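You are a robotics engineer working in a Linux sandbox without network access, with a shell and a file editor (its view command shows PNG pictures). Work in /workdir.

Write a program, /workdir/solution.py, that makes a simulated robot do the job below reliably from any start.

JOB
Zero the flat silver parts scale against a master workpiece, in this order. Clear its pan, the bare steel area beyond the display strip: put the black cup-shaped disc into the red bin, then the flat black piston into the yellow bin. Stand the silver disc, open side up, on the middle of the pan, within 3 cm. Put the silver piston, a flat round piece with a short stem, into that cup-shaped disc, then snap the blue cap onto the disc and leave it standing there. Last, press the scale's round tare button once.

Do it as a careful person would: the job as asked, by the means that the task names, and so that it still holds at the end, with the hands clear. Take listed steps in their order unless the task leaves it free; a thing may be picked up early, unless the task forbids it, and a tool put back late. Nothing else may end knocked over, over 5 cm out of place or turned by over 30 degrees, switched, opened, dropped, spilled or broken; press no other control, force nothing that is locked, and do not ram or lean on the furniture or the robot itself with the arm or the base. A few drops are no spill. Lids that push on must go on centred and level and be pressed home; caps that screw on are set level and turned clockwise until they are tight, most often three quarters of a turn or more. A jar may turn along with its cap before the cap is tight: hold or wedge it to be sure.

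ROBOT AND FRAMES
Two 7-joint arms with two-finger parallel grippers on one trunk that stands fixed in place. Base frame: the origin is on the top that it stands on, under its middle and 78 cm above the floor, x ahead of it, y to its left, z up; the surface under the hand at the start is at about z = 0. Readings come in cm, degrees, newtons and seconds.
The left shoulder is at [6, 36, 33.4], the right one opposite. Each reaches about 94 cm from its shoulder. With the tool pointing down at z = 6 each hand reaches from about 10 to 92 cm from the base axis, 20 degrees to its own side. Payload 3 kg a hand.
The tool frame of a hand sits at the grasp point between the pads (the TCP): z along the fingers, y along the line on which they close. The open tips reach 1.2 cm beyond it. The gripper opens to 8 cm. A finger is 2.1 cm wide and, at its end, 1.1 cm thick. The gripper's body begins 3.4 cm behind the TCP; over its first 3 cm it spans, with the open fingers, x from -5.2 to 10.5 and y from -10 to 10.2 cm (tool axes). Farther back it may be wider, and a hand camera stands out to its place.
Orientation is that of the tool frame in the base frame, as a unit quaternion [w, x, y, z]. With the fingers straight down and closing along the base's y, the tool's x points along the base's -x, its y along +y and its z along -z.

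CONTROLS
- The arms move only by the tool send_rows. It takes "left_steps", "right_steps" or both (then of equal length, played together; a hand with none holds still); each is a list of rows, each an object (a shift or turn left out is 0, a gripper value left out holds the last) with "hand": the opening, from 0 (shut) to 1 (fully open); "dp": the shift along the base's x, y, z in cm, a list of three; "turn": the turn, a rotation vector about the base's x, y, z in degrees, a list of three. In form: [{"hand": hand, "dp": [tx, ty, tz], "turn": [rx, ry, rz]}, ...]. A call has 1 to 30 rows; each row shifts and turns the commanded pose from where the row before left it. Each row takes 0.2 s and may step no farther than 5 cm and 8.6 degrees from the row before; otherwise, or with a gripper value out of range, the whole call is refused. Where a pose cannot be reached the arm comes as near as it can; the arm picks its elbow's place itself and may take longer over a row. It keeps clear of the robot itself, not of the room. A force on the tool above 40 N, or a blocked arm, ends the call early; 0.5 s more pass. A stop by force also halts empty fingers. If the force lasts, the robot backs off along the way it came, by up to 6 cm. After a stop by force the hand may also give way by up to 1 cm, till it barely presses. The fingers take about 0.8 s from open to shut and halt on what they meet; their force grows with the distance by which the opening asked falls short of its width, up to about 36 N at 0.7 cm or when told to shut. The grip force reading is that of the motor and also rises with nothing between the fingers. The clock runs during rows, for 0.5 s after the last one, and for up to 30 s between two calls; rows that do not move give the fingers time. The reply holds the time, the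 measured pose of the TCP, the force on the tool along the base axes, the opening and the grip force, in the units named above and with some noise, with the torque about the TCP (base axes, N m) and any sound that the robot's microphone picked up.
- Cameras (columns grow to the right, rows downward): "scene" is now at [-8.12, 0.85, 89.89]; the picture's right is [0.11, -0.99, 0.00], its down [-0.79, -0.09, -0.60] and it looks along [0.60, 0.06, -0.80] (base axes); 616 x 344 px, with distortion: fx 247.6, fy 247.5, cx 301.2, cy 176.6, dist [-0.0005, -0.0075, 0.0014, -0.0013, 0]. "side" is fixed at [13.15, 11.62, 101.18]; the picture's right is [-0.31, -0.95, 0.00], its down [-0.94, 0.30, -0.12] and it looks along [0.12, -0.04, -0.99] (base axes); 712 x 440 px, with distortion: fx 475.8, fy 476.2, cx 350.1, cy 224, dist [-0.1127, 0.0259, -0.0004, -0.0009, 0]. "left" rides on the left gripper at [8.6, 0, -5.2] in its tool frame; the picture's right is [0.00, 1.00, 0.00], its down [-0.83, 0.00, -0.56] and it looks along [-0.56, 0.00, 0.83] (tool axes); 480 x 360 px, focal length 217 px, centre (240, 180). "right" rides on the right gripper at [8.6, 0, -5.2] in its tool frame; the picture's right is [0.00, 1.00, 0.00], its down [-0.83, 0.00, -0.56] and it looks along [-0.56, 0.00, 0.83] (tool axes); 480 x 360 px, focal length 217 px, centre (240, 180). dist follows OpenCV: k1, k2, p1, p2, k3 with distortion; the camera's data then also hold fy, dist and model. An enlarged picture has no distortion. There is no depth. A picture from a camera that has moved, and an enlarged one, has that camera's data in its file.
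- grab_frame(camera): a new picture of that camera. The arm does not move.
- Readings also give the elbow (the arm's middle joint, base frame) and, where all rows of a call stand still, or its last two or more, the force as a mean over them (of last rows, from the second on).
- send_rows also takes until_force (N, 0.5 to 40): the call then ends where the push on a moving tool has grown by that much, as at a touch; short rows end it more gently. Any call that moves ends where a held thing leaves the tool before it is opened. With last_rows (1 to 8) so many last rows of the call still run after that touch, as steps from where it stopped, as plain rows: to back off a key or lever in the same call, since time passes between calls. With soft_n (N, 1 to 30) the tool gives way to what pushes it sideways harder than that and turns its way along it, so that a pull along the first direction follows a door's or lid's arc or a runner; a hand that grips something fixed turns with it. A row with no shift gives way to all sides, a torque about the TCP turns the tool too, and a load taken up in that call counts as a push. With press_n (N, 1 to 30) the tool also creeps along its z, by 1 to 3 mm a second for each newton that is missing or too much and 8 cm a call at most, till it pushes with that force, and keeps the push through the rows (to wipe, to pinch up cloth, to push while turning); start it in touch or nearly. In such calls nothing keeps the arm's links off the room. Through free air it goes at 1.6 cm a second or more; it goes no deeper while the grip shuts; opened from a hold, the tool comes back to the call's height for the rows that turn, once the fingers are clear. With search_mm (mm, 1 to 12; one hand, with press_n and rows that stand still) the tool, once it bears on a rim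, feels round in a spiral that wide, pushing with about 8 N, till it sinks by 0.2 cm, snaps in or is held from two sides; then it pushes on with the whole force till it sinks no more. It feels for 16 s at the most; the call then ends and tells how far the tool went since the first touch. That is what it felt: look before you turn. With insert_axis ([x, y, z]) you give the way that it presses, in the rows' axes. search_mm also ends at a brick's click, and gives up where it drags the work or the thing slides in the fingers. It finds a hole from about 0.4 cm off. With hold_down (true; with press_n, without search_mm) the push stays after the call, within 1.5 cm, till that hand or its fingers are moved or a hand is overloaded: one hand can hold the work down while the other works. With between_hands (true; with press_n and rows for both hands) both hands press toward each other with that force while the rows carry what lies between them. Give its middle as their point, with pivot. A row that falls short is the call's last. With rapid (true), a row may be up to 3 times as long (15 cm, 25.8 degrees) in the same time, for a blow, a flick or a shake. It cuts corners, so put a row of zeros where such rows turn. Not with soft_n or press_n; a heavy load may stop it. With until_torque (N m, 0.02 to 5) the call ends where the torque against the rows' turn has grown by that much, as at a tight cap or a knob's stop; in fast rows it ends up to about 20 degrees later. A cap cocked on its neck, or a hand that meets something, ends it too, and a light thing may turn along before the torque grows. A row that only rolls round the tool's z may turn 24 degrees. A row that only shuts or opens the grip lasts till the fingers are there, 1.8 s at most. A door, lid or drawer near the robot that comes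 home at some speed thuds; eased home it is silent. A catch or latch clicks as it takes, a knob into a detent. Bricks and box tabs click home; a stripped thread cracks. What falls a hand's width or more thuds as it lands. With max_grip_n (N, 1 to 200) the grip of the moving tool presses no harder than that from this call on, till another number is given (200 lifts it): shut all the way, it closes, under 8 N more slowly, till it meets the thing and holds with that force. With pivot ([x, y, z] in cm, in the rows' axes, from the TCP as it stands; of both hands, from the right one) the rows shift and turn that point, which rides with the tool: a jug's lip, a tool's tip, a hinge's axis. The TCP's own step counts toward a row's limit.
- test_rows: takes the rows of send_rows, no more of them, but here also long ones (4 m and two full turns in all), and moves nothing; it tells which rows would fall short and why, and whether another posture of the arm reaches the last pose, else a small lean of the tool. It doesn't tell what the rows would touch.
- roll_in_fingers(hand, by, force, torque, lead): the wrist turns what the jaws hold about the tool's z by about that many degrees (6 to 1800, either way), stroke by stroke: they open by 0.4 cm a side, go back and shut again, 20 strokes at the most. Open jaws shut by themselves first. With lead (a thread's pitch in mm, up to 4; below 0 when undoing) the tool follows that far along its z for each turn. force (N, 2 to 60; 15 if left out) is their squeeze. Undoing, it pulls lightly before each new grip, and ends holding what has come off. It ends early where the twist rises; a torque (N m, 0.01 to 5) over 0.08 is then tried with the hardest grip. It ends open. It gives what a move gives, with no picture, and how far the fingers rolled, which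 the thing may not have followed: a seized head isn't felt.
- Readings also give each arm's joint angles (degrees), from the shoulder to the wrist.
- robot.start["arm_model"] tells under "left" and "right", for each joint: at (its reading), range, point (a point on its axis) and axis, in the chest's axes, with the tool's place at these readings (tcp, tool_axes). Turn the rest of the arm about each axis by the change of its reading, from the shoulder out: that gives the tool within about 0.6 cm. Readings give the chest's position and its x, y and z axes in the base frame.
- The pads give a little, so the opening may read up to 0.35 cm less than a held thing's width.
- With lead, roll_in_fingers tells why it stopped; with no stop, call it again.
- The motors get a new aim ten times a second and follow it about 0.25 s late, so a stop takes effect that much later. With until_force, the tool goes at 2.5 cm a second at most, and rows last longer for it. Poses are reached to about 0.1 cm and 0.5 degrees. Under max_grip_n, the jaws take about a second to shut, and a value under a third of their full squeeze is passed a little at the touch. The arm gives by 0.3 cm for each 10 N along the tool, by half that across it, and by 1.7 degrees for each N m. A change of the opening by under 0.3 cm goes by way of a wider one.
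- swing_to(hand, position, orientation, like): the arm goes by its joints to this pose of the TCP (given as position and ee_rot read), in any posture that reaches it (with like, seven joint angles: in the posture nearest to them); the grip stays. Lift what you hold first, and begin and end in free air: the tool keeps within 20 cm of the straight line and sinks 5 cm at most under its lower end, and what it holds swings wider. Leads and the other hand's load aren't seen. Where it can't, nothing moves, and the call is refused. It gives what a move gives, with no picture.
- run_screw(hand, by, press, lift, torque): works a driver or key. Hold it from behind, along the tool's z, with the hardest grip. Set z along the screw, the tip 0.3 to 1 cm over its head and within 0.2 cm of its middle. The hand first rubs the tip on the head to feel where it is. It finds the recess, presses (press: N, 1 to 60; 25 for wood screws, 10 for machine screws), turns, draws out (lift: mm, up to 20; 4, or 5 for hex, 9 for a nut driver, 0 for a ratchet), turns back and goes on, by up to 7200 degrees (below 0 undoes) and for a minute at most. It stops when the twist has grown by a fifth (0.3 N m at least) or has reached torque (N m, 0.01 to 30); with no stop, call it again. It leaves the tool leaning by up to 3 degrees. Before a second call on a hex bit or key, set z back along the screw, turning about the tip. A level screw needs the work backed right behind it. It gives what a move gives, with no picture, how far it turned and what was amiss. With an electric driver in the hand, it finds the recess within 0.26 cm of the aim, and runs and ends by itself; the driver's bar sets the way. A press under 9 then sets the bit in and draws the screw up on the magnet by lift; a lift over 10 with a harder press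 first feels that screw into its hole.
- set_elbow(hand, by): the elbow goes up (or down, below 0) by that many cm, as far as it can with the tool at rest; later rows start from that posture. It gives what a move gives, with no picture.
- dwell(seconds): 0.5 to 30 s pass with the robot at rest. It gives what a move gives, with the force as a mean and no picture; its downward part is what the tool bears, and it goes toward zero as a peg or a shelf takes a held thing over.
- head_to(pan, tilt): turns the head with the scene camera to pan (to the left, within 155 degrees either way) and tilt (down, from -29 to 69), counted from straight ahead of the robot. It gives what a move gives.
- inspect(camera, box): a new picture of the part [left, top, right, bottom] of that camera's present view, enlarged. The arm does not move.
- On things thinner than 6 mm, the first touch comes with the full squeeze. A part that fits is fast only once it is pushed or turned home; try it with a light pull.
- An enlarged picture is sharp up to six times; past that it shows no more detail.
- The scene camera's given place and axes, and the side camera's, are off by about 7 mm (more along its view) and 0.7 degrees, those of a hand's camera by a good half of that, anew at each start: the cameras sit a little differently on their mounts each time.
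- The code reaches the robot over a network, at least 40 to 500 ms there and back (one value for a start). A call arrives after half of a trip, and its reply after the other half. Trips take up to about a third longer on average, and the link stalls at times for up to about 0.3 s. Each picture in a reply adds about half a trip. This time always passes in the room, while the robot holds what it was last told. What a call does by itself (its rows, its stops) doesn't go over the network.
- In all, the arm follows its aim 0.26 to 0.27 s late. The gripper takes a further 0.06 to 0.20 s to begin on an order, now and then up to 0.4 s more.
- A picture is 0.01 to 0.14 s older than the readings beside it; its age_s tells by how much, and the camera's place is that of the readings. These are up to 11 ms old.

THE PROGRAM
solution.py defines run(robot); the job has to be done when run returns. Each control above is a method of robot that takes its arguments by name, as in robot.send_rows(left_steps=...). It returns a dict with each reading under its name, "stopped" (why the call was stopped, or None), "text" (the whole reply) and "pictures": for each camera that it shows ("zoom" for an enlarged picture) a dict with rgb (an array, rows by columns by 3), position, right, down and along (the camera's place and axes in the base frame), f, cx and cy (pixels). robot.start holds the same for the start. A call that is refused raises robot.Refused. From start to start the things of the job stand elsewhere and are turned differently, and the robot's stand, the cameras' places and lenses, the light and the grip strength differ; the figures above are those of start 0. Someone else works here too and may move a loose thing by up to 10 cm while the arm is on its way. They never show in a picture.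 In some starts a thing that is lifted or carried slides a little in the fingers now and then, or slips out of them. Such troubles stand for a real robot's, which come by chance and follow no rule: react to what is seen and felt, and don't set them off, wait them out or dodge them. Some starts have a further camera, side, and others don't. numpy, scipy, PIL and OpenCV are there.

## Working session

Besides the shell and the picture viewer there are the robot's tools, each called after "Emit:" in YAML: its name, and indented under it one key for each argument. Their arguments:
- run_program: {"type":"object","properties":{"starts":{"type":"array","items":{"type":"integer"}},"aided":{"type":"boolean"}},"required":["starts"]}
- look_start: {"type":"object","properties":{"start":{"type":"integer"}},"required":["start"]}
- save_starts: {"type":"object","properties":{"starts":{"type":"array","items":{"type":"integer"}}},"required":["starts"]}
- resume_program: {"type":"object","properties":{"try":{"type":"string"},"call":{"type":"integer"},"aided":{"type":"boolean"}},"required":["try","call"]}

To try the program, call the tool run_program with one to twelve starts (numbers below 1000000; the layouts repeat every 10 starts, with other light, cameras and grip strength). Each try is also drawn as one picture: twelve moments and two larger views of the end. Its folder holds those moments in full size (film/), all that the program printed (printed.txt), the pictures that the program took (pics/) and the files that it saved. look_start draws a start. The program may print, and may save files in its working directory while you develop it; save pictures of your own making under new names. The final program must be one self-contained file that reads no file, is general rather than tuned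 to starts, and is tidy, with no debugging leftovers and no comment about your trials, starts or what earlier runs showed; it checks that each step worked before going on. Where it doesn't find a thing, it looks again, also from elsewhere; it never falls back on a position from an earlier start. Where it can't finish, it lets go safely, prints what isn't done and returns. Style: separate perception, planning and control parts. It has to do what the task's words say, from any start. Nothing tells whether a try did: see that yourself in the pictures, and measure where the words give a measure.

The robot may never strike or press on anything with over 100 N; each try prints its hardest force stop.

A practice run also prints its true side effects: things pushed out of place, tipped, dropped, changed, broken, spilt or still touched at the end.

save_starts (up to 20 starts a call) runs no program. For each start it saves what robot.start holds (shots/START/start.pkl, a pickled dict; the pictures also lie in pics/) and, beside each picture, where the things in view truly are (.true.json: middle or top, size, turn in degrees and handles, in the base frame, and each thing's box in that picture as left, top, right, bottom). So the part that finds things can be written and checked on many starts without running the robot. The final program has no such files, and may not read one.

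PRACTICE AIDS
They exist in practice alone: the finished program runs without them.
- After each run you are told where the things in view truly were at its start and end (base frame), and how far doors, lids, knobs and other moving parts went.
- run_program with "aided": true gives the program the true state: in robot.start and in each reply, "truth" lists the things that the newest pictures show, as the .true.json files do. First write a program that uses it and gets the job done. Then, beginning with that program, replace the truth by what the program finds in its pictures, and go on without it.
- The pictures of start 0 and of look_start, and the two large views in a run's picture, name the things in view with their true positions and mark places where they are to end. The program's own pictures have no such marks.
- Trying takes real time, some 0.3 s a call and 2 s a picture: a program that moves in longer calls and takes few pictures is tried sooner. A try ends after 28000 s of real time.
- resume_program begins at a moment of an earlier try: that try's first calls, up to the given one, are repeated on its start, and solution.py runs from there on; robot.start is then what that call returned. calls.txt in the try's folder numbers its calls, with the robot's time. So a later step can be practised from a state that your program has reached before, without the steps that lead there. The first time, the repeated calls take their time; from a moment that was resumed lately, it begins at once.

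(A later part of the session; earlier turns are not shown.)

```bash
cd /workdir; cat src/c_plan.py
```

```text
# ======================================================================================
# Planning
# ======================================================================================

SHOULDERS = {"left": np.array([6.0, 36.0, 33.4]), "right": np.array([6.0, -36.0, 33.4])}
OUTWARD = {"left": 1, "right": -1}
HOVER = 7.0         # from this far back along the tool, the hand looks at its work
MOST_SLIDE = 1.6    # a part that slides farther down in the fingers falls out
MARGIN = 0.5        # kept round what has been seen, where there is room for it

# The conveyor and what stands by it, as boxes in the pallet's frame.
STATION = (((-5.75, -9.25, 14.5), (5.75, 9.25, 15.2)),      # pallet
           ((-4.8, -8, 10.8), (4.8, 8, 14.5)),              # its carrier
           ((-5.2, -8.4, 15.2), (5.2, 8.4, 17.4)),          # workpieces on it
           ((-4.5, -9, 0), (3, -2.5, 10.8)),                # leg
           ((-2.5, -9, 6), (60, 80, 11)),                   # beams
           ((-9.5, 22, 0), (-2, 30, 13.5)),                 # sensor bracket
           ((-21, 31, 0), (-8, 56, 7)),                     # control panel
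           ((-12.7, 33, 0), (-8.3, 37.3, 8.7)))             # emergency stop
CAMERA_POLE = ((-12, -2.5, 0), (6.5, 2.5, 100))
ARM_BASE_RADIUS, ARM_BASE_TOP = 10.3, 42.0      # with the room that the robot keeps round itself

# The left hand and wrist without the fingers, as boxes in the tool frame; the right ones mirror them.
HAND = (((-3.2, -10.2, -9.5), (3.2, 10.2, -3.4)),
        ((-5.2, -3.2, -8.0), (-3.2, 3.2, -3.8)),
        ((7.2, -1.3, -7.8), (10.5, 1.3, -4.2)),
        ((3.2, -1.3, -9.5), (9.0, 1.3, -6.0)),
        ((-5.0, 3.0, -15.0), (5.0, 9.5, -10.3)),
        ((-0.8, -10.8, -12.8), (0.8, -4.0, -7.0)))
WRIST = ((4.5, -15.5, -9.5), (5.6, -20.0, -15.5))           # radius, back, front


@dataclass(frozen=True)
class Pose:
    """A pose of the tool: pointing down, leant toward its heading by `pitch`, turned by `yaw`."""
    point: np.ndarray
    yaw: float = 0.0
    pitch: float = 0.0

    @property
    def axes(self):
        (c, d), (s, t) = np.cos(np.radians([self.yaw, self.pitch])), np.sin(np.radians([self.yaw, self.pitch]))
        return np.array([[-c * d, -s, c * t], [-s * d, c, s * t], [-t, 0, -d]])

    def shifted(self, shift):
        return replace(self, point=self.point + shift)

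    def backed(self, distance):
        return self.shifted(-distance * self.axes[:, 2])

    def backed_to(self, z):
        return self.backed(max(z - self.point[2], 0) / -self.axes[2, 2])

    def raised_to(self, z):
        return self.shifted(max(z - self.point[2], 0) * UP)


HAND_POINTS = np.vstack([box_points(*box) for box in HAND] + [tube_points(*tube) for tube in WRIST])


@dataclass(frozen=True)
class Load:
    """A part in the fingers: its foot and its axis in the tool frame."""
    name: str
    foot: np.ndarray
    axis: np.ndarray

    def points(self):
        points = np.vstack([tube_points(*solid[1:]) for solid in SHAPES[self.name].solids])
        return self.foot + points @ frame_about(self.axis).T

    @property
    def upright_pitch(self):
        """The lean of the tool at which the part stands upright."""
        return float(np.degrees(np.arctan2(-self.axis[0], -self.axis[2])))

    def pose_for(self, foot, yaw, pitch):
        """The pose that brings the part's foot to this place."""
        return Pose(foot - Pose(foot, yaw, pitch).axes @ self.foot, yaw, pitch)


def planned_load(name, pitch):
    """How a standing part sits in fingers that take it with this lean."""
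    shape, lean = SHAPES[name], np.radians(abs(pitch))
    height = max(shape.grip_height, shape.tip_height + FINGER_TIP * np.cos(lean) + 1.05 * np.sin(lean))
    axis = UP @ Pose(UP, 0, pitch).axes
    return Load(name, -height * axis, axis)


def tool_points(side, opening, load=None):
    parts = [HAND_POINTS * [1, OUTWARD[side], 1]] + [box_points(*box) for box in finger_boxes(opening)]
    return np.vstack(parts + ([load.points()] if load else []))


class Obstacles:
    """Everything known but the named parts, as upright boxes and cylinders, widened for safety."""

    def __init__(self, world, without=(), margin=MARGIN):
        origin = Place(0, 0, 0)
        solids = [(origin, (-200, -200, -10), (200, 200, 0), 0), (origin, *CAMERA_POLE, 0)]
        solids += [(Place(x, y, 0), (0, 0, 0), (0, 0, ARM_BASE_TOP), ARM_BASE_RADIUS) for x, y, _ in SHOULDERS.values()]
        if world.pallet:
            solids += [(world.pallet, lower - 0.8 * margin * UP, upper + 0.8 * margin * UP, margin)
                       for lower, upper in STATION]
        if world.scale:
            solids.append((world.scale, (*np.negative(SCALE_HALF), 0), (*SCALE_HALF, SCALE_TOP), 0.6 * margin))
        x, y = BIN_HALF
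        for place in world.bins.values():
            solids += [(place, (*lower, 0), (*upper, BIN_TOP), margin) for lower, upper in (
                ((-x, -y), (x, 0.3 - y)), ((-x, y - 0.3), (x, y)), ((-x, -y), (0.3 - x, y)), ((x - 0.3, -y), (x, y)))]
        solids += [(Place(foot[0], foot[1], 0), (0, 0, 0), (0, 0, foot[2] + SHAPES[name].height), SHAPES[name].radius + 0.2)
                   for name, foot in world.parts.items() if name not in without]
        middles = [np.add(lower, upper) / 2 for _, lower, upper, _ in solids]
        self.middle = np.array([solid[0].point(middle, middle[2]) for solid, middle in zip(solids, middles)])
        self.axes = np.array([turned(solid[0].yaw) for solid in solids])
        self.half = np.array([np.subtract(upper, lower) / 2 for _, lower, upper, _ in solids])
        self.margin = np.array([solid[3] for solid in solids])
        self.unreached = world.unreached

    def bar(self, side, pose):
        """Whether the arm has already failed to reach much the same pose."""
        return any(side == arm and flat_distance(pose.point, other.point) < 4
                   and abs(pose.yaw - other.yaw) < 15 and abs(pose.pitch - other.pitch) < 8
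                   for arm, other in self.unreached)

    def distances(self, points, which=slice(None), height_weight=1.0):
        out = np.abs((points - self.middle[which, None]) @ self.axes[which]) - self.half[which, None]
        beside = (np.hypot(np.maximum(out[..., 0], 0), np.maximum(out[..., 1], 0))
                  + np.minimum(np.maximum(out[..., 0], out[..., 1]), 0) - self.margin[which, None])
        above = height_weight * out[..., 2]
        return np.hypot(np.maximum(beside, 0), np.maximum(above, 0)) + np.minimum(np.maximum(beside, above), 0)

    def gaps(self, pose, points, height_weight=1.0):
        """How far the tool's points stay from each obstacle. Heights are known best and may count for more."""
        gaps = self.distances(pose.backed(8).point[None])[:, 0] - 14
        near = gaps < 2
        gaps[near] = self.distances(pose.point + points @ pose.axes.T, near, height_weight).min(1)
        return gaps


def bearing(side, point):
    return float(np.degrees(np.arctan2(*(point - SHOULDERS[side])[1::-1])))


def strain(side, pose):
    """What a pose costs the arm; infinite where it is beyond its reach or its wrist's travel."""
    along = pose.axes[:, 2]
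    flange = pose.point - 20.7 * along - SHOULDERS[side]
    inward = along * (flange @ along) - flange
    span = np.linalg.norm(flange + 8.8 * inward / np.linalg.norm(inward))
    twist = OUTWARD[side] * (bearing(side, pose.point) - pose.yaw)
    if not (23 < span < 70.5 and -105 < twist < 170):
        return np.inf
    return max(30 - span, 0) + 0.5 * max(span - 65, 0) + (twist / 110) ** 2


def headings(side, point):
    return 10.0 * np.round(bearing(side, point) / 10) + np.arange(-170, 171, 10)


def best_stance(side, obstacles, points, options, approach=(0, 1.5, 3, 5, HOVER, 10, 13)):
    """Of the (cost, pose) options, the cheapest once reach and room along its approach are counted."""
    ranked = [(cost + max(strain(side, pose), strain(side, pose.backed(min(approach[-1], HOVER + 2)))), pose)
              for cost, pose in options if not obstacles.bar(side, pose)]
    best = (np.inf, None)
    for cost, pose in sorted(ranked, key=lambda option: option[0]):
        if cost >= best[0]:
            break
        gaps = np.inf
        for some, distance in itertools.product((points[::13], points), approach):
            gaps = np.minimum(gaps, obstacles.gaps(pose.backed(distance), some, 2.0))
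            if gaps.min() < -0.02:
                break
        else:
            cost += 1.5 * np.sum(np.maximum(1.5 - gaps, 0) ** 2)
            best = min(best, (cost, pose), key=lambda option: option[0])
    return best


def bin_spots(place):
    """Places for a part's foot in a bin, each with its cost: off the middle or above the floor is worse."""
    return [(0.3 * abs(along) + 1.2 * drop, place.point((along, 0), BIN_FLOOR + drop))
            for along in (0, -2, 2, -3.5, 3.5) for drop in (0, 1, 2)]


def free_spots(world, near):
    """Level places on the table or the pan with nothing else near by, each with its cost."""
    points = Grid(near, 14, 2.0).points().reshape(-1, 3)
    points[:, 2] = world.floor(points)
    room = Obstacles(world).distances(points + 0.05 * UP, height_weight=100).min(0)
    level = world.scale.covers(points, SCALE_HALF, -2.5) & (world.scale.local(points)[:, 0] > -2) | (points[:, 2] == 0)
    return [(0.3 * flat_distance(point, near), point) for point in points[(room > 2.6) & level]
            if all(flat_distance(point, other) > 5 for other in world.taken)]


def plan_release(side, world, load, spots, yaw, tilt):
    """The pose in which the hand lets go of its load on one of the (cost, foot) spots,
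    with about this yaw, and with the load tilted by no more than `tilt`."""
    options = [(cost + 0.01 * abs(heading - yaw) + 0.15 * abs(lean), load.pose_for(foot, heading, load.upright_pitch + lean))
               for cost, foot in spots for heading in headings(side, foot) for lean in np.arange(-tilt, tilt + 1, 10)]
    obstacles = Obstacles(world, [load.name, *world.parts_at(spots[0][1])])
    return best_stance(side, obstacles, tool_points(side, SHAPES[load.name].grip_width + 1.0), options)


@dataclass(frozen=True)
class Grasp:
    """Which hand takes a part, in which pose, how far opened, and with what margin round obstacles."""
    side: str
    pose: Pose
    opening: float
    margin: float

    def is_free(self, world, foot):
        obstacles = Obstacles(world, world.parts_at(foot), self.margin)
        return obstacles.gaps(self.pose, tool_points(self.side, self.opening)).min() > -0.3 * self.margin - 0.02


def plan_grasp(world, name, spots, tilt, side_costs):
    """The grasp with which a part is best taken to one of the spots, or None. Where it is cramped,
    the fingers open less, the hand leans more and the margins shrink."""
    shape, foot = SHAPES[name], world.parts[name]
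    for spare, more_lean, margin in ((1.8, 0, MARGIN), (0.9, 10, MARGIN), (0.8, 10, 0.15)):
        obstacles, opening = Obstacles(world, world.parts_at(foot), margin), shape.grip_width + spare
        pitches = sorted(np.arange(-shape.usual_lean - more_lean, shape.usual_lean + more_lean + 1, 5), key=abs)
        least, best = np.inf, None
        for side, pitch in itertools.product(sorted(side_costs, key=side_costs.get), pitches):
            cost, load = side_costs[side] + 0.12 * abs(pitch), planned_load(name, pitch)
            if cost < least:
                options = [(cost, load.pose_for(foot, yaw, pitch)) for yaw in headings(side, foot)]
                cost, pose = best_stance(side, obstacles, tool_points(side, opening), options)
            if cost < least:
                cost += plan_release(side, world, load, spots, pose.yaw, tilt)[0]
            if cost < least:
                least, best = cost, Grasp(side, pose, opening, margin)
        if best:
            return best
    return None


def entry_way(load, mouth, yaw, depth, lean):
    """Poses that lead a load into the bore of a loose cup. A close fit is entered at a lean: its low
    edge dips in and draws the cup along, which centres it, and only then is it set upright and sunk."""
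    toward = -np.sign(lean) * turned(yaw)[:, 0]

    def pose(ahead, below, angle):
        """With the low edge so far ahead of the mouth's middle, and so far below it."""
        cos, sin = np.cos(np.radians(angle)), abs(np.sin(np.radians(angle)))
        foot = mouth + (ahead - BORE_RADIUS * cos) * toward + (BORE_RADIUS * sin - below) * UP
        return load.pose_for(foot, yaw, load.upright_pitch + angle)

    dip = 0.08 + 0.008 * abs(lean)
    inward = [pose(0.9, dip, lean), pose(1.75, dip, lean), pose(2.0, dip, 0)] if lean else []
    return [pose(0.9, -0.6, lean), *inward, pose(2.0, depth, 0)]


def plan_entry(side, world, load, mouth, yaw, depth, leans):
    """The way into the bore at the first of the leans for which there is room, or else straight down."""
    def cost(lean):
        """A large lean is best, and one that draws the cup toward the pan's middle."""
        outward = np.sign(lean) * turned(yaw)[:, 0] @ (world.pan_middle() - mouth)
        return -abs(lean) + 0.05 * abs(load.upright_pitch + lean) + 0.5 * outward

    obstacles, points = Obstacles(world, world.parts_at(mouth)), tool_points(side, SHAPES[load.name].grip_width)
    for lean in sorted(leans, key=cost):
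        way = entry_way(load, mouth, yaw, depth, lean)
        if all(strain(side, pose) < 2 + strain(side, way[-1]) and obstacles.gaps(pose, points).min() > 0.2 for pose in way):
            return way
    return entry_way(load, mouth, yaw, depth, 0)


def plan_press(world, point, opening, side_costs):
    """The arm and the pose with which the shut fingertips, or one of the open ones, best rest on a point."""
    def resting(yaw, pitch):
        tip = (0, -opening / 2 - 0.55, FINGER_TIP) if opening else (0.9 * np.clip(pitch / 10, -1, 1), 0, FINGER_TIP)
        return Pose(point - Pose(point, yaw, pitch).axes @ tip, yaw, pitch)

    obstacles, most_lean = Obstacles(world, world.parts_at(point)), 5 if opening else 15
    plans = [(*best_stance(side, obstacles, tool_points(side, opening),
                           [(cost + 0.3 * abs(pitch), resting(yaw, pitch))
                            for yaw in headings(side, point) for pitch in range(-most_lean, most_lean + 1, 5)]), side)
             for side, cost in side_costs.items()]
    _, pose, side = min(plans, key=lambda plan: plan[0])
    return side, pose


def plan_look(side, world, point, yaw, opening, distance=HOVER + 2):
    """A free pose from which the hand's camera sees a point from near by, with about this yaw."""
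    options = [(0.03 * abs(heading - yaw) + 0.1 * abs(pitch) + 0.3 * more, Pose(point, heading, pitch).backed(distance + more))
               for heading in headings(side, point) for pitch in (0, -15, 15) for more in (0, 4, 8, 14)]
    return best_stance(side, Obstacles(world), tool_points(side, opening), options, approach=(0, 3, 6))[1]


def plan_camera_check(side, world, opening):
    """The part that stands most freely within the arm's reach, and poses that see it from several sides."""
    obstacles = Obstacles(world)

    def merit(name):
        foot = world.parts[name]
        covered = any(world.parts[other][2] > foot[2] for other in world.parts_at(foot))
        room = min(obstacles.distances(foot[None] + 14 * UP).min(), 11)
        effort = strain(side, Pose(foot + 9 * UP, bearing(side, foot)))
        return room + 3 * SHAPES[name].radius - 2 * effort - 100 * (covered or world.in_bins(foot))

    name = max(world.parts, key=merit)
    top = world.parts[name] + SHAPES[name].height * UP
    middle = bearing(side, top) - 20 * OUTWARD[side]
    poses = [plan_look(side, world, top + turned(middle + turn) @ [abs(aside), aside, 0], middle + turn, opening, distance)
             for turn, distance, aside in ((0, 17, 0), (-85, 10, 2), (-85, 5, 0), (0, 9, -3), (85, 10, -2), (85, 5, 0), (0, 5, 0))]
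    return name, [pose for pose in poses if pose is not None]


def sweep(start, goal, pivot=None):
    """Poses from one to another, on a straight line or on an arc round a shoulder."""
    count = int(max(np.linalg.norm(goal.point - start.point) / 1.2, abs(goal.yaw - start.yaw) / 5,
                    abs(goal.pitch - start.pitch) / 4)) + 1
    ends = np.array([[*pose.point, pose.yaw, pose.pitch] for pose in (start, goal)])
    if pivot is not None:
        spokes = (ends[:, :2] - pivot[:2]) @ [1, 1j]
        ends[:, 0], ends[:, 1] = np.abs(spokes), np.angle(spokes)
    values = np.linspace(ends[0], ends[1], count + 1)[1:]
    if pivot is not None:
        values[:, :2] = pivot[:2] + values[:, :1] * np.column_stack([np.cos(values[:, 1]), np.sin(values[:, 1])])
    return [Pose(value[:3], value[3], value[4]) for value in values]


def crossings(side, start, goal):
    """Ways from one pose to another: straight, round the shoulder, round either corner, and off to a side."""
    yield sweep(start, goal)
    yield sweep(start, goal, SHOULDERS[side])
    for first, second in ((start, goal), (goal, start)):
        corner = Pose(np.array([first.point[0], second.point[1], max(start.point[2], goal.point[2])]),
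                      (start.yaw + goal.yaw) / 2, (start.pitch + goal.pitch) / 2)
        yield sweep(start, corner) + sweep(corner, goal)
    for aside in ((6, 0, 0), (-6, 0, 0), (0, 8, 0), (0, -8, 0), (14, 0, 0)):
        first, second = start.shifted(aside), goal.shifted(aside)
        yield sweep(start, first) + sweep(first, second) + sweep(second, goal)


def plan_routes(side, world, opening, load, start, goal, lowest):
    """Free ways, the lowest first and none lower than `lowest`: up or back along the tool, across, and in again.
    On the way across, there is room for a load to slide down in the fingers."""
    def free(poses, points, room):
        return all(obstacles.gaps(pose, points).min() > room for pose in poses)

    obstacles, tool = Obstacles(world), tool_points(side, opening, load)
    sagging = np.vstack([tool, load.points() - MOST_SLIDE * load.axis]) if load else tool
    tightest = min(obstacles.gaps(pose, tool).min() for pose in (start, goal))
    for height in lowest + np.array([0, 0.7, 1.5, 2.5, 3.5, 5, 7, 10, 13, 16, 20, 25]):
        for lift in (Pose.backed_to, Pose.raised_to) if max(abs(start.pitch), abs(goal.pitch)) > 2 else (Pose.raised_to,):
            leave, arrive = lift(start, height), lift(goal, height)
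            out, into = sweep(start, leave), sweep(arrive, goal)
            if free((leave, arrive), sagging, 0.3) and free(out + into, tool, min(tightest - 0.1, 0.2)):
                for across in crossings(side, leave, arrive):
                    if all(strain(side, pose) < np.inf for pose in across[2:]) and free(across, sagging, 0.3):
                        yield out + across + into
```

```bash
cd /workdir; sed -n 1,360p src/d_ctrl.py
```

```text
# ======================================================================================
# Control
# ======================================================================================

GRIP_FORCE = 25
ATTEMPTS = 6
TRAVEL_HEIGHT = 8.0     # an empty hand keeps its fingertips above the bins
PARKED = {side: Pose(np.array([34.0, 57.0 * sign, 42.0]), 20.0 * sign) for side, sign in OUTWARD.items()}
PARKED_JOINTS = [-37, -40, 0, 141, 0, 78, -17]
VANTAGES = ((31, 0, 28), (53, 4, 36), (38, 20, 30), (38, -18, 30), (24, 0, 26), (40, 4, 38), (60, -6, 38))


class Setback(Exception):
    """A step did not go as planned; it may be tried again."""


class Arm:
    """One arm with its fingers and its camera."""

    def __init__(self, robot, side, readings):
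        self.robot, self.side, self.readings = robot, side, readings
        self.mount = None       # the camera's mount error, once it has been measured
        self.load = None
        self.sounds = []

    def reading(self, name):
        return self.readings[f"{self.side}_{name}"]

    @property
    def point(self):
        return np.array(self.reading("position"), float)

    @property
    def opening(self):
        return max(self.reading("grip_width"), 0.0)

    @property
    def axes(self):
        """The tool's axes, from the joint angles, which are read more finely than its quaternion."""
        model, turn = self.robot.start["arm_model"][self.side], Rotation.identity()
        for axis, at, now in zip(model["axis"], model["at"], self.reading("joint angles")):
            turn = turn * Rotation.from_rotvec(np.multiply(axis, now - at) / np.linalg.norm(axis), degrees=True)
        return np.transpose(self.readings["chest axes"]) @ turn.as_matrix() @ np.transpose(model["tool_axes"])

    @property
    def pose(self):
        axes, middle = self.axes, bearing(self.side, self.point) - 45 * OUTWARD[self.side]
        yaw = np.degrees(np.arctan2(-axes[0, 1], axes[1, 1]))
        return Pose(self.point, middle + (yaw - middle + 180) % 360 - 180, np.degrees(np.arctan2(-axes[2, 0], -axes[2, 2])))

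    @property
    def contorted(self):
        """Whether the shoulder has wound itself up to near the end of its travel."""
        return np.abs(self.reading("joint angles")[:3]).max() > 135

    def call(self, control, **arguments):
        try:
            reply = control(**arguments)
        except self.robot.Refused as refusal:
            raise Setback(f"a move was refused ({refusal})") from refusal
        self.readings.update(reply)
        self.sounds += [line for line in reply["text"].splitlines() if line.startswith("heard")]
        LOG("J", self.side, np.round(self.reading("joint angles")).astype(int).tolist(), self.point.round(1).tolist())
        return reply

    def send(self, rows, **options):
        """Play rows; gives why they were stopped, or None."""
        for first in range(0, len(rows), 30):
            reply = self.call(self.robot.send_rows, **{f"{self.side}_steps": rows[first:first + 30]}, **options)
            if reply["stopped"] and "as much as was asked" not in reply["stopped"] or "out of reach" in reply["text"]: LOG("TEXT", reply["stopped"], [l for l in reply["text"].splitlines() if "reach" in l or "heard" in l], self.point, self.opening)  # LOG
            if reply["stopped"] or "out of reach" in reply["text"]:
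                return reply["stopped"]
        return None

    def rows_through(self, poses, most_shift=4.5, most_turn=8.0):
        rows, point, axes = [], self.point, self.axes
        for pose in poses:
            shift, turn = pose.point - point, Rotation.from_matrix(pose.axes @ axes.T).as_rotvec(degrees=True)
            count = int(max(np.linalg.norm(shift) / most_shift, np.linalg.norm(turn) / most_turn)) + 1
            rows += [{"dp": (shift / count).tolist(), "turn": (turn / count).tolist()}] * count
            point, axes = pose.point, pose.axes
        return rows

    def can_follow(self, poses):
        samples = [poses[k] for k in np.unique(np.linspace(0, len(poses) - 1, 30).round().astype(int))]
        try:
            verdict = self.robot.test_rows(**{f"{self.side}_steps": self.rows_through(samples, np.inf, np.inf)})["text"]
        except self.robot.Refused:
            return False
        if "every row is in reach" not in verdict: LOG("TEST", self.side, poses[-1], verdict[:400].replace("\n", " "))  # LOG
        return "every row is in reach" in verdict

    def follow(self, poses):
        """Go through poses; tells whether the last one was reached."""
        stopped = self.send(self.rows_through(poses) + [{}, {}])
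        self.check_load()
        if stopped:
            raise Setback(f"the {self.side} arm was stopped ({stopped})")
        return np.linalg.norm(self.point - poses[-1].point) < 0.6

    def move(self, pose):
        if not self.follow(sweep(self.pose, pose)):
            raise Setback(f"the {self.side} arm fell short")

    def ease(self, poses, force, step=0.1):
        """Go slowly through poses until something pushes back; tells whether something did."""
        stopped = self.send(self.rows_through(poses, step, 2.0), until_force=force)
        self.check_load()
        return bool(stopped)

    def feel(self, shift, force, step=0.1):
        count = int(np.linalg.norm(shift) / step) + 1
        stopped = self.send([{"dp": (np.asarray(shift) / count).tolist()}] * count, until_force=force)
        self.check_load()
        return bool(stopped)

    def unwind(self):
        """Rise, and swing by the joints into the parking pose with the arm untwisted."""
        self.send(self.rows_through([self.pose.raised_to(30)]))
        parked = PARKED[self.side]
        self.call(self.robot.swing_to, hand=self.side, position=parked.point.tolist(), like=PARKED_JOINTS,
                  orientation=np.roll(Rotation.from_matrix(parked.axes).as_quat(), 1).tolist())
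        self.check_load()

    def grip(self, width):
        self.send([{"hand": float(np.clip(width / 8, 0, 1))}, {}], max_grip_n=GRIP_FORCE)

    def check_load(self):
        if self.load and (self.opening < 0.5 * SHAPES[self.load.name].grip_width or "left the" in self.readings["text"]):
            name, self.load = self.load.name, None
            raise Setback(f"the {name} slipped out of the fingers")

    def held(self):
        """The foot and the axis of the load, in the base frame."""
        return self.point + self.axes @ self.load.foot, self.axes @ self.load.axis

    def view(self, picture, with_load=True):
        margin = 0.35 if self.mount is None else 0.05
        hidden = [box_points(np.subtract(lower, margin), np.add(upper, margin), 9)
                  for lower, upper in (PALM, *finger_boxes(self.opening))]
        if self.load and with_load:
            hidden.append(self.load.foot + 1.08 * (self.load.points() - self.load.foot))
        return View(picture, np.zeros(6) if self.mount is None else self.mount,
                    [self.point + points @ self.axes.T for points in hidden])

    def picture(self):
        return self.view(self.robot.grab_frame(camera=self.side)["pictures"][self.side])

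    def enlarged(self, box):
        return self.view(self.robot.inspect(camera=self.side, box=[int(round(v)) for v in box])["pictures"]["zoom"])

    def close_up(self, points):
        """An enlarged picture that holds the points."""
        lens = self.robot.start["pictures"][self.side]
        size = np.array(lens["rgb"].shape[1::-1])
        axes = dict(zip(("right", "down", "along"), np.array(CAMERA_AXES) @ self.axes.T))
        pixels = self.view({**lens, **axes, "position": self.point + self.axes @ CAMERA_PLACE}).project(points)
        half = size / 2 * np.clip((np.ptp(pixels, axis=0) / size).max(), 1 / 6, 1)
        middle = np.clip((pixels.min(0) + pixels.max(0)) / 2, half, size - half)
        return self.enlarged([*(middle - half), *(middle + half)])

    def survey(self, in_detail):
        """The camera's whole view and, in detail, its four quarters enlarged."""
        whole = self.picture()
        height, width = whole.rgb.shape[:2]
        return [whole] + [self.enlarged([x * width, y * height, (x + 0.55) * width, (y + 0.55) * height])
                          for x in (0, 0.45) for y in (0, 0.35) if in_detail]


class Job:
    def __init__(self, robot):
        readings = dict(robot.start)
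        self.arms = {side: Arm(robot, side, readings) for side in SHOULDERS}
        self.arm = self.arms["right"]
        self.world = World()
        self.tare_clicked = False

    def heard(self, sound):
        return any(sound in line for arm in self.arms.values() for line in arm.sounds)

    # ---- moving about ----

    def take_route(self, goal, lowest, onward):
        """Tells whether the hand got there."""
        arm = self.arm
        routes = plan_routes(arm.side, self.world, arm.opening, arm.load, arm.pose, goal, lowest)
        for route in itertools.islice(routes, 20):
            if arm.can_follow(route + sweep(goal, onward or goal)):
                return arm.follow([pose for k, pose in enumerate(route) if pose.point[2] < 24 or k % 2] + [goal])
        LOG("no way", arm.pose, goal)
        return False

    def reach(self, goal, lowest=TRAVEL_HEIGHT, onward=None):
        """Try for a pose by a free way, such that the arm can go on from there to the pose `onward`."""
        arrived = self.take_route(goal, lowest, onward)
        if not arrived and self.arm.contorted:
            LOG("UNWIND")
            self.arm.unwind()
            arrived = self.take_route(goal, max(lowest, TRAVEL_HEIGHT), onward)
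        if not arrived:
            self.world.unreached.append((self.arm.side, goal))
        return arrived

    def travel(self, goal, lowest=TRAVEL_HEIGHT, onward=None):
        if not self.reach(goal, lowest, onward):
            raise Setback(f"the {self.arm.side} hand did not get to its place")

    def park(self):
        self.travel(PARKED[self.arm.side], lowest=14)

    def use(self, side):
        if side != self.arm.side:
            self.park()
            self.arm = self.arms[side]

    def side_costs(self):
        return {side: 3.0 * (side != self.arm.side) for side in SHOULDERS}

    # ---- looking ----

    def survey_from(self, x, y, z, in_detail):
        """Look down from a place above the table; gives the views and the middle of what they show."""
        options = [(0.1 * abs(pitch + 15) + 0.02 * abs(yaw) + 0.2 * abs(dx) + 0.2 * abs(dy), Pose(np.array([x + dx, y + dy, z]), yaw, pitch))
                   for dx in (0, 6, 12) for dy in (0, -8, 8) for yaw in (0, -30, 30) for pitch in (-15, -25, 0)]
        _, pose = best_stance(self.arm.side, Obstacles(self.world), tool_points(self.arm.side, 8), options, approach=(0,))
        if pose is None or not self.reach(pose, lowest=20):
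            return None, None
        return self.arm.survey(in_detail), pose.point[:2]

    def sight(self, name, foot, view=None, slack=1.2):
        """Where the part stands, if a close picture shows it upright near this place."""
        shape = SHAPES[name]
        view = view or self.arm.close_up(shape.hull(foot, slack))
        view = view.behind(self.world.screens(foot, view.origin))
        rough = self.arm.mount is None
        seen = fit_round(view, shape, foot, slack=slack, depth=1.5 if rough else 0.3)
        LOG("sight", name, foot.round(2), "->", seen.foot.round(2), round(seen.score, 2))
        if seen.score < shape.least_score or abs(seen.foot[2] - foot[2]) > (2.5 if rough else 0.8):
            return None
        return settled(view, shape, seen, foot[2])

    def spot(self, name, views, centre):
        """Pick the part out of a survey and confirm it in a close picture."""
        shape = SHAPES[name]
        for foot in self.world.candidates(views, name, centre):
            view = self.arm.close_up(shape.hull(foot, 1.2))
            foot = self.sight(name, foot, view)
            if foot is not None and has_its_colour(view, shape, foot):
                self.world.parts[name] = np.r_[foot[:2], self.world.floor(foot)]
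                return True
        return False

    def search(self, names=(), near=None):
        """Survey from one place after another until the fixtures and the named parts are found."""
        world = self.world
        for name in names:
            world.parts.pop(name, None)
        nearby = () if near is None else ((near[0], near[1], 24), (near[0] + 8, near[1] - 6, 30))
        for vantage in nearby + VANTAGES:
            views, centre = self.survey_from(*vantage, in_detail=not set(names) <= set(world.parts))
            if views is None:
                continue
            world.note_fixtures(views, centre)
            if world.scale:
                for name in names:
                    if name not in world.parts:
                        self.spot(name, views, centre)
            LOG("survey", vantage, world.scale, world.pallet, world.bins, {k: v.round(1).tolist() for k, v in world.parts.items()})
            missing = [name for name in names if name not in world.parts] + world.missing()
            if not missing:
                return
        raise Setback(f"cannot find the {', '.join(missing)}")

    def watch_fixtures(self):
        """Check in passing that the bins and the scale stand where they stood; tells whether one had to be sought."""
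        world, view = self.world, self.arm.picture()
        if any(np.linalg.norm(view.origin - place) < 3 for place in world.misleading):
            return False
        before = world.fixtures()
        for colour in world.follow_bins(view):
            del world.bins[colour]
        if world.follow_scale(view):
            world.scale = None
        gone = world.missing()
        if gone:
            LOG("gone", gone)
            self.search(near=before[gone[0]].middle)
            if all(flat_distance(before[name].middle, world.fixtures()[name].middle) < 1.5 for name in gone):
                world.misleading.append(view.origin)
        return bool(gone)

    def look_from_above(self, point, distance=HOVER + 2):
        pose = plan_look(self.arm.side, self.world, point, self.arm.pose.yaw, self.arm.opening, distance)
        if pose is None:
            raise Setback("there is no free place to look from")
        self.travel(pose)

    def locate(self, name, near):
        """Find a part again: first where it should be, then wherever it is."""
        foot = self.world.parts.get(name)
        if foot is not None:
            self.look_from_above(foot + SHAPES[name].height * UP)
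            foot = self.sight(name, foot, slack=1.5)
        if foot is None:
            self.search([name], near)
        else:
            self.world.parts[name] = foot

    def calibrate(self):
        """Measure the mount error of the arm's camera by looking at one part from several sides."""
        arm, world, looks = self.arm, self.world, []
        arm.grip(6)
        name, poses = plan_camera_check(arm.side, world, arm.opening)
        shape, foot = SHAPES[name], world.parts[name]
        if len(poses) < 5 or np.ptp([pose.yaw for pose in poses]) < 80:
            raise Setback("there is too little room to check the camera")
        for pose in poses:
            self.travel(pose)
            view = arm.close_up(shape.hull(foot, 1.5))
            seen = fit_round(view.behind(world.screens(foot, view.origin)), shape, foot, slack=2.4, depth=1.8)
            if seen.score < shape.least_score:
                self.search([name], near=foot)
                raise Setback(f"the {name} was not where it had been seen")
            looks.append((view.picture, (seen.foot + shape.face[1] * UP - view.origin) @ view.axes))
        mount, misfits = fit_mount(looks, foot[2] + shape.face[1])
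        LOG("calibrated", name, arm.side, mount[:3].round(2), np.degrees(mount[3:]).round(2), (10 * misfits).round(2))
        if np.sort(misfits)[-2] > 0.07:
            raise Setback("the looks for checking the camera do not agree")
        arm.mount = mount

    # ---- handling ----

    def take(self, name, spots, tilt=0):
        """Grasp a part in a way that suits the spots where it is to go."""
        world = self.world
        for _ in range(ATTEMPTS):
            if name not in world.parts:
                self.search([name], near=self.arm.point)
            expected, grasp = world.parts[name], plan_grasp(world, name, spots(), tilt, self.side_costs())
            LOG("plan", name, grasp)
            if grasp is None:
                self.locate(name, near=expected)
                raise Setback(f"there is no room to grasp the {name}")
            self.use(grasp.side)
            if self.arm.mount is None:
                self.calibrate()
            self.arm.grip(grasp.opening)
            if not self.reach(grasp.pose.backed(HOVER), onward=grasp.pose) or self.watch_fixtures():
                continue
            foot = self.sight(name, expected)
            if foot is None:
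                self.search([name], near=expected)
                continue
            world.parts[name], grasp = foot, replace(grasp, pose=grasp.pose.shifted(foot - expected))
            if grasp.is_free(world, foot):
                return self.close_on(name, grasp.pose, grasp.opening)
        raise Setback(f"could not get at the {name}")

    def close_on(self, name, pose, opening):
        arm, shape, expected = self.arm, SHAPES[name], self.world.parts[name]
```

```bash
cd /workdir; sed -n 360,700p src/d_ctrl.py; cat dev/z_drop.py; cat dev/z_tipdata.py; cat dev/ld.py
```

```text
        arm, shape, expected = self.arm, SHAPES[name], self.world.parts[name]

        def approach(goal, step):
            if arm.ease([goal], 4, step) and arm.point[2] > goal.point[2] + 0.2:
                self.world.unreached.append((arm.side, goal))
                raise Setback(f"the hand met something on its way to the {name}")

        try:
            approach(pose.backed(shape.height + FINGER_TIP + 0.6 - shape.grip_height), 0.5)
            foot = self.sight(name, expected, slack=0.5)
            if foot is None:
                raise Setback(f"the {name} was no longer under the fingers")
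            approach(pose.shifted(foot - expected), 0.25)
            arm.grip(0)
            LOG("gripped", name, arm.opening, (arm.point - pose.point - foot + expected).round(2))
            if abs(arm.opening - shape.grip_width + 0.1) > 0.35:
                arm.grip(opening)
                raise Setback(f"the fingers did not get hold of the {name}")
        except Setback:
            arm.move(pose.backed(HOVER))
            raise
        arm.load = Load(name, (foot - arm.point) @ arm.axes * [1, 0, 1], UP @ arm.axes)
        del self.world.parts[name]

    def measure_load(self, also=np.zeros((0, 3))):
        """See how the part sits in the fingers, in a picture that also holds these points; gives the picture."""
        arm, name = self.arm, self.arm.load.name
        shape, (foot, axis) = SHAPES[name], arm.held()
        picture = arm.close_up(np.vstack([shape.hull(foot, 0.5), shape.hull(foot - MOST_SLIDE * axis), also])).picture
        seen = fit_round(arm.view(picture, with_load=False), shape, foot, axis, slack=1.4, depth=1.2, tilts=[arm.axes[:, 1]])
        DUMP("load", name, picture, arm.mount, arm.point, arm.axes, arm.opening, foot, axis)  # LOG
        LOG("load", name, ((seen.foot - foot) @ arm.axes).round(2), round(seen.tilt, 1), round(seen.score, 2))
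        if seen.score < shape.least_score - 0.07:
            raise Setback(f"cannot see how the {name} sits in the fingers")
        arm.load = Load(name, (seen.foot - arm.point) @ arm.axes, seen.axis @ arm.axes)
        return picture

    def carry(self, spots, above=MOST_SLIDE + 0.3, tilt=0):
        """Bring the load to a height over the best of the spots; gives the pose in which it would rest there."""
        arm = self.arm
        for _ in range(ATTEMPTS):
            _, pose = plan_release(arm.side, self.world, arm.load, spots, arm.pose.yaw, tilt)
            if pose is None:
                break
            if self.reach(pose.shifted(above * UP), min(arm.point[2], pose.point[2]) + 0.7, pose):
                return pose
        raise Setback(f"there is no room to put the {arm.load.name} down")

    def let_go(self):
        arm = self.arm
        arm.load = None
        arm.grip(arm.opening + 1.0)
        arm.move(arm.pose.backed(3))

    def set_down(self, pose):
        """Lower the load until it rests on something, a little below the pose at most, and let go."""
        arm = self.arm
        if not arm.feel(pose.point + 0.8 * UP - arm.point, 3, step=0.3):
            arm.feel(-1.1 * UP, 3)
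        LOG("set down", (arm.point - pose.point).round(2))
        name, foot = arm.load.name, arm.held()[0]
        if arm.point[2] > pose.point[2] + MOST_SLIDE + 0.2:
            self.world.taken.append(foot)
            arm.move(arm.pose.shifted(1.5 * UP))
            raise Setback(f"the {name} met something on its way down")
        self.world.parts[name] = np.r_[foot[:2], self.world.floor(foot)]
        self.let_go()

    def put_aside(self):
        """Stand whatever is held on the nearest free place."""
        if self.arm.load:
            self.set_down(self.carry(free_spots(self.world, self.arm.held()[0]), tilt=20))

    def insert(self, name, depth, leans):
        """Take a part to the silver disc, lead it `depth` into the bore at one of the leans, and let go."""
        world, disc = self.world, SHAPES["silver disc"]

        def spots():
            return [(0.0, world.parts["silver disc"] + disc.height * UP)]

        self.take(name, spots)
        arm = self.arm
        for _ in range(ATTEMPTS):
            pose, cup = self.carry(spots()), world.parts["silver disc"]
            picture = self.measure_load(also=cup + tube_points(2.6, 2, 2.5))
            seen = fit_round(arm.view(picture), disc, cup, slack=1.0)
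            LOG("cup", (seen.foot - cup).round(3), round(seen.score, 2))
            if seen.score < disc.least_score - 0.1:
                del world.parts["silver disc"]
                raise Setback("the silver disc is no longer in its place")
            world.parts["silver disc"], mouth = seen.foot, seen.foot + disc.height * UP
            way = plan_entry(arm.side, world, arm.load, mouth, pose.yaw, depth, leans)
            arm.move(way[0])
            blocked = arm.ease(way, 3.5, step=0.14)
            foot = arm.held()[0]
            LOG("entry", name, round(way[0].pitch - way[-1].pitch), (foot - mouth).round(2), arm.readings["stopped"] and arm.readings["stopped"][:18])
            fingers_allow = arm.load.foot @ -arm.load.axis - FINGER_TIP + 0.05
            if mouth[2] - foot[2] > (0.55 if blocked else 0.3) * min(depth, fingers_allow):
                world.parts["silver disc"] = np.r_[foot[:2], cup[2]]
                return self.let_go()
            arm.move(arm.pose.shifted(1.2 * UP))
        raise Setback(f"the {name} does not go into the silver disc")

    def rest_fingers_over(self, point, opening=0):
        """Bring the fingers over a point that they are to press; gives the pose in which they would touch it."""
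        side, pose = plan_press(self.world, point, opening, self.side_costs())
        if pose is None:
            raise Setback("there is no room to press")
        self.use(side)
        self.arm.grip(4)
        self.travel(pose.backed(HOVER), onward=pose)
        return pose

    # ---- the steps of the job ----

    def look_round(self):
        for side in ("right", "left"):
            self.arm = self.arms[side]
            self.arm.move(self.arm.pose.raised_to(32))
        self.use("right")
        self.search(["blue cap", "black disc", "black piston", "silver disc", "silver piston"])

    def is_in_bin(self, name, colour):
        place = self.world.bins[colour]
        self.look_from_above(place.middle, distance=15)
        self.watch_fixtures()
        place, foot = self.world.bins[colour], self.world.parts.pop(name, None)
        if foot is not None:
            foot = self.sight(name, foot, slack=2.0)
        if foot is None:
            foot = dark_thing_in_bin(self.arm.close_up(place.middle + tube_points(9, 0, BIN_TOP)), colour, place)
        if foot is not None:
            self.world.parts[name] = foot
        return foot is not None and place.covers(foot, BIN_HALF, -0.5)

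    def put_in_bin(self, name, colour):
        world = self.world

        def spots():
            return bin_spots(world.bins[colour])

        if (name not in world.parts or world.bins[colour].covers(world.parts[name], BIN_HALF)) and self.is_in_bin(name, colour):
            return
        self.take(name, spots, tilt=20)
        for _ in range(ATTEMPTS):
            planned = world.bins[colour].middle
            pose = self.carry(spots(), BIN_TOP + MOST_SLIDE + 0.3, tilt=20)
            if not self.watch_fixtures() and flat_distance(planned, world.bins[colour].middle) < 1.0:
                LOG("bin pose", pose, self.arm.side)
                self.set_down(pose)
                if self.is_in_bin(name, colour):
                    return
                break
        raise Setback(f"the {name} is not in the {colour} bin")

    def disc_is_on_pan(self, within):
        """Look whether the silver disc stands on the middle of the pan."""
        self.locate("silver disc", near=self.world.pan_middle())
        self.watch_fixtures()
        return flat_distance(self.world.parts["silver disc"], self.world.pan_middle()) < within

    def stand_disc(self):
        world = self.world

        def spots():
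            return [(0.0, world.pan_middle())]

        self.take("silver disc", spots)
        for _ in range(ATTEMPTS):
            pose = self.carry(spots())
            self.measure_load()
            if not self.watch_fixtures() and abs(self.arm.load.upright_pitch - pose.pitch) < 6:
                self.set_down(self.arm.load.pose_for(world.pan_middle(), pose.yaw, pose.pitch))
                if self.disc_is_on_pan(1.5):
                    return
                break
        raise Setback("the silver disc is not on the middle of the pan")

    def keep_disc_on_pan(self):
        if not self.disc_is_on_pan(2.2):
            self.stand_disc()

    def look_on_disc(self, name, most_sunk):
        """Note the part's place if it lies on the silver disc's rim."""
        rim = self.world.parts["silver disc"] + SHAPES["silver disc"].height * UP
        view = self.arm.close_up(SHAPES[name].hull(rim, 1.5))
        seen = fit_round(view, SHAPES[name], rim - 0.2 * UP, slack=1.8, depth=0.5, tilts=np.eye(3)[:2])
        LOG("on disc", name, (seen.foot - rim).round(2), round(seen.tilt, 1), round(seen.score, 2))
        if seen.score > SHAPES[name].least_score + 0.05 and seen.foot[2] > rim[2] - most_sunk:
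            self.world.parts[name] = seen.foot
            return seen
        return None

    def press_into_bore(self):
        """Press one finger into the silver disc; gives how far over the disc's foot its tip came to rest."""
        cup, disc = self.world.parts["silver disc"], SHAPES["silver disc"]
        pose = self.rest_fingers_over(cup + disc.height * UP, opening=4)
        arm = self.arm
        arm.move(pose.backed(2.2))
        arm.ease([pose.backed(-1.1)], 3)
        if arm.point[2] < pose.point[2] + 1.0:
            arm.ease([pose.backed(-1.1)], 30)
        height = disc.height + arm.point[2] - pose.point[2]
        LOG("poked", height.round(2), arm.reading("wrist_force"))
        arm.move(pose.backed(3))
        return height

    def piston_is_seated(self):
        """Look whether the piston lies on the disc's floor. Where that is not seen, feel for its stem,
        which also presses down a piston that has jammed in the bore at a slant."""
        for _ in range(ATTEMPTS):
            self.keep_disc_on_pan()
            cup = self.world.parts["silver disc"]
            seen = fit_round(self.arm.close_up(SHAPES["silver disc"].hull(cup, 0.2)), SEATED_PISTON, cup, slack=0.15)
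            LOG("seated", (seen.foot - cup).round(2), round(seen.score, 2))
            if seen.score > SEATED_PISTON.least_score:
                return True
            if self.look_on_disc("silver piston", 0.25):
                return False
            proud = self.press_into_bore() - SEATED_PISTON.face[1]
            if proud < 0.12:
                return proud > -0.2
        return False

    def put_piston_in(self):
        if {"silver piston", "silver disc"} <= set(self.world.parts) or not self.piston_is_seated():
            self.insert("silver piston", 0.6, leans=(20, -20, 15, -15, 10, -10))
            if not self.piston_is_seated():
                raise Setback("the silver piston does not lie in the disc")

    def cap_is_seated(self):
        """Look whether the cap lies level and centred on the disc, with its plug in the bore."""
        world = self.world
        if "silver disc" in world.parts:
            self.look_from_above(world.parts["silver disc"] + 3 * UP)
            seen = self.look_on_disc("blue cap", 0.8)
            if seen:
                sunk = seen.foot[2] - world.parts["silver disc"][2] < CAP_SEAT + 0.17
                if sunk and seen.tilt < 3.5:
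                    world.parts["silver disc"] = np.r_[seen.foot[:2], world.parts["silver disc"][2]]
                return sunk and seen.tilt < 3.5
        self.keep_disc_on_pan()
        return False

    def snap_cap_on(self):
        name, world = "blue cap", self.world
        untouched = {name, "silver disc"} <= set(world.parts) and world.parts[name][2] < CAP_SEAT
        if untouched or not self.cap_is_seated():
            self.insert(name, 0.38, leans=(10, -10))
            if not self.cap_is_seated():
                raise Setback("the blue cap does not lie flat on the disc")
        pose = self.rest_fingers_over(world.parts["silver disc"] + (CAP_SEAT + SHAPES[name].height) * UP)
        arm = self.arm
        arm.grip(0)
        arm.move(pose.shifted(0.6 * UP))
        for force in (16, 24, 32):
            if not arm.feel(-2.0 * UP, force) or self.heard("snap"):
                break
        LOG("pressed", force, (arm.point - pose.point).round(2), arm.reading("wrist_force"), arm.sounds)
        arm.move(pose.backed(3))
        arm.grip(5)
        if not self.cap_is_seated() or not self.heard("snap"):
            raise Setback("the blue cap has not snapped on")

    def scale_reads_zero(self):
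        display = self.world.scale.point(DISPLAY, SCALE_TOP)
        self.look_from_above(display, distance=12)
        self.watch_fixtures()
        return display_reads_zero(self.arm.close_up(display + tube_points(4, 0, 0)), self.world.scale)

    def press_tare(self):
        world, name = self.world, "tare button"
        if not self.tare_clicked:
            button = world.scale.point(TARE_BUTTON, SCALE_TOP)
            pose = self.rest_fingers_over(button + SHAPES[name].height * UP)
            if self.arm.mount is None:
                self.calibrate()
                self.travel(pose.backed(HOVER))
            arm, foot = self.arm, self.sight(name, button)
            if foot is None:
                world.scale = None
                raise Setback("the tare button is not where it was seen")
            pose = pose.shifted(foot - button)
            arm.grip(0)
            arm.move(pose.shifted(1.2 * UP))
            arm.move(pose.shifted(0.6 * UP))
            arm.sounds.clear()
            arm.send([{"dp": [0, 0, -0.05]}] * 26 + [{"dp": [0, 0, 0.3]}] * 2, until_force=2.5, last_rows=2)
            LOG("tare", arm.readings["stopped"], arm.sounds, (arm.point - pose.point).round(2))
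            self.tare_clicked = any("click" in line for line in arm.sounds)
            arm.move(pose.backed(3))
            arm.grip(6)
        if not self.scale_reads_zero():
            raise Setback("the scale does not read zero")

    # ---- the whole job ----

    def attempt(self, step):
        """Do a step, trying again after setbacks; tells whether it was done."""
        for _ in range(ATTEMPTS):
            try:
                if step != self.look_round and self.world.missing():
                    self.search()
                self.put_aside()
                step()
                return True
            except Setback as setback:
                print(f"Setback: {setback}.")
                LOG("SETBACK", setback, self.arm.point, self.arm.readings["clock"])
        return False

    def lower_and_let_go(self):
        if self.arm.load:
            self.arm.feel(-self.arm.held()[0][2] * UP, 3, step=0.3)
            self.let_go()

    def withdraw(self):
        """Let go of whatever is still held and take the hand clear."""
        for action in (self.put_aside, self.lower_and_let_go, self.park):
            try:
                action()
            except Setback as setback:
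                print(f"While withdrawing: {setback}.")

    def run(self):
        steps = (("look round", self.look_round),
                 ("put the black disc into the red bin", lambda: self.put_in_bin("black disc", "red")),
                 ("put the black piston into the yellow bin", lambda: self.put_in_bin("black piston", "yellow")),
                 ("stand the silver disc on the pan", self.stand_disc),
                 ("put the silver piston into the disc", self.put_piston_in),
                 ("snap the blue cap on", self.snap_cap_on),
                 ("press the tare button", self.press_tare))
        undone = [text for text, _ in itertools.dropwhile(lambda step: self.attempt(step[1]), steps)]
        self.withdraw()
        print(f"Not done: {'; '.join(undone)}." if undone else "Done.")


def run(robot):
    Job(robot).run()

_follow = Arm.follow
_rng = np.random.default_rng()
_drops = {}
def follow(self, poses):
    if self.load and len(poses) > 6 and _drops.get(self.load.name, 0) < 1 and _rng.random() < 0.8:
        name = self.load.name; _drops[name] = 1
        rows = self.rows_through(poses); k = int(_rng.integers(2, len(rows)))
        rows = rows[:k] + [{**(rows[k]), "hand": min((self.opening + 0.9) / 8, 1)}] + rows[k + 1:k + 3] + [{}, {}]
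        self.send(rows[:max(len(rows) - 8, 0)]); self.send(rows[max(len(rows) - 8, 0):]); self.grip(0)
        self.robot.dwell(seconds=1.0)
        t = self.robot.grab_frame(camera=self.side)
        print("DROP", name, self.point.round(0), [(x.get("centre"), x.get("tilt")) for x in t["truth"] if x["name"] == name.split()[1] and x["centre"][2] < 9 and flat_distance(x["centre"], self.point) < 12])
        LOG("DROP", name, self.point.round(1))
        self.check_load()
    return _follow(self, poses)
Arm.follow = follow

def run(robot):
    job = Job(robot); w = job.world; rng = np.random.default_rng()
    job.attempt(job.look_round)
    names = ["black disc", "black piston", "silver disc", "silver piston", "blue cap"]
    for name in names:
        try:
            job.take(name, lambda: free_spots(w, np.array([28., 0, 0])))
            arm = job.arm
            spots = free_spots(w, w.pan_middle())
            for k in range(40):
                if rng.random() < 0.35:
                    p = w.scale.point((rng.uniform(-6, 6), rng.choice([-1, 1]) * 8.4)); pitch = rng.uniform(0, 30); z = 5.5
                else:
                    p = spots[rng.integers(len(spots))][1]; pitch = rng.uniform(75, 125); z = 6.5
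                if any(flat_distance(p, f) < 7 for f in w.parts.values()): continue
                pose = Pose(p + z * UP, -OUTWARD[arm.side] * rng.uniform(30, 100), pitch)
                if strain(arm.side, pose) < np.inf and Obstacles(w).gaps(pose, tool_points(arm.side, 5)).min() > 0.3 and job.reach(pose, 9): break
            arm.load = None; arm.grip(6); robot.dwell(seconds=2)
            arm.move(arm.pose.raised_to(16))
            if arm.contorted: arm.unwind()
            views, centre = job.survey_from(p[0], p[1], 24, True)
            truth = [t for t in robot.grab_frame(camera=arm.side)["truth"] if t["name"] == name.split()[1] and t["centre"][2] < 8
                     and all(flat_distance(t["centre"], f) > 2 for f in w.parts.values())]
            t = truth[0]; c = np.array([*t["centre"][:2], 0.0]); c[2] = w.floor(c)
            far = arm.close_up(SHAPES[name].hull(c + [*rng.uniform(-.7, .7, 2), 0], 2.0))
            job.look_from_above(c + UP, 7)
            near = arm.close_up(SHAPES[name].hull(c, 1.2))
            pack = lambda v: (v.picture, v.mount, v.hidden)
            DUMP(name, t, [pack(v) for v in views], centre, pack(far), pack(near), p, [(q.x, q.y, q.yaw) for q in w.fixtures().values()], dict(w.parts))
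            print(name, round(pitch), t["centre"], t["tilt"])
            w.parts[name] = c
        except (Setback, IndexError, TypeError) as e:
            print("failed", name, e); job.arm.load = None
import pickle,glob,sys
import numpy as np
def LOG(*a): pass
def DUMP(*a): pass
for f in ('a_head.py','b_see.py','c_plan.py','d_ctrl.py'): exec(open('/workdir/src/'+f).read())
def dumps(run):
    out=[]
    try:
        with open(f'/workdir/runs/{run}/dump.pkl','rb') as f:
            while True:
                try: out.append(pickle.load(f))
                except EOFError: break
    except FileNotFoundError: pass
    return out
```

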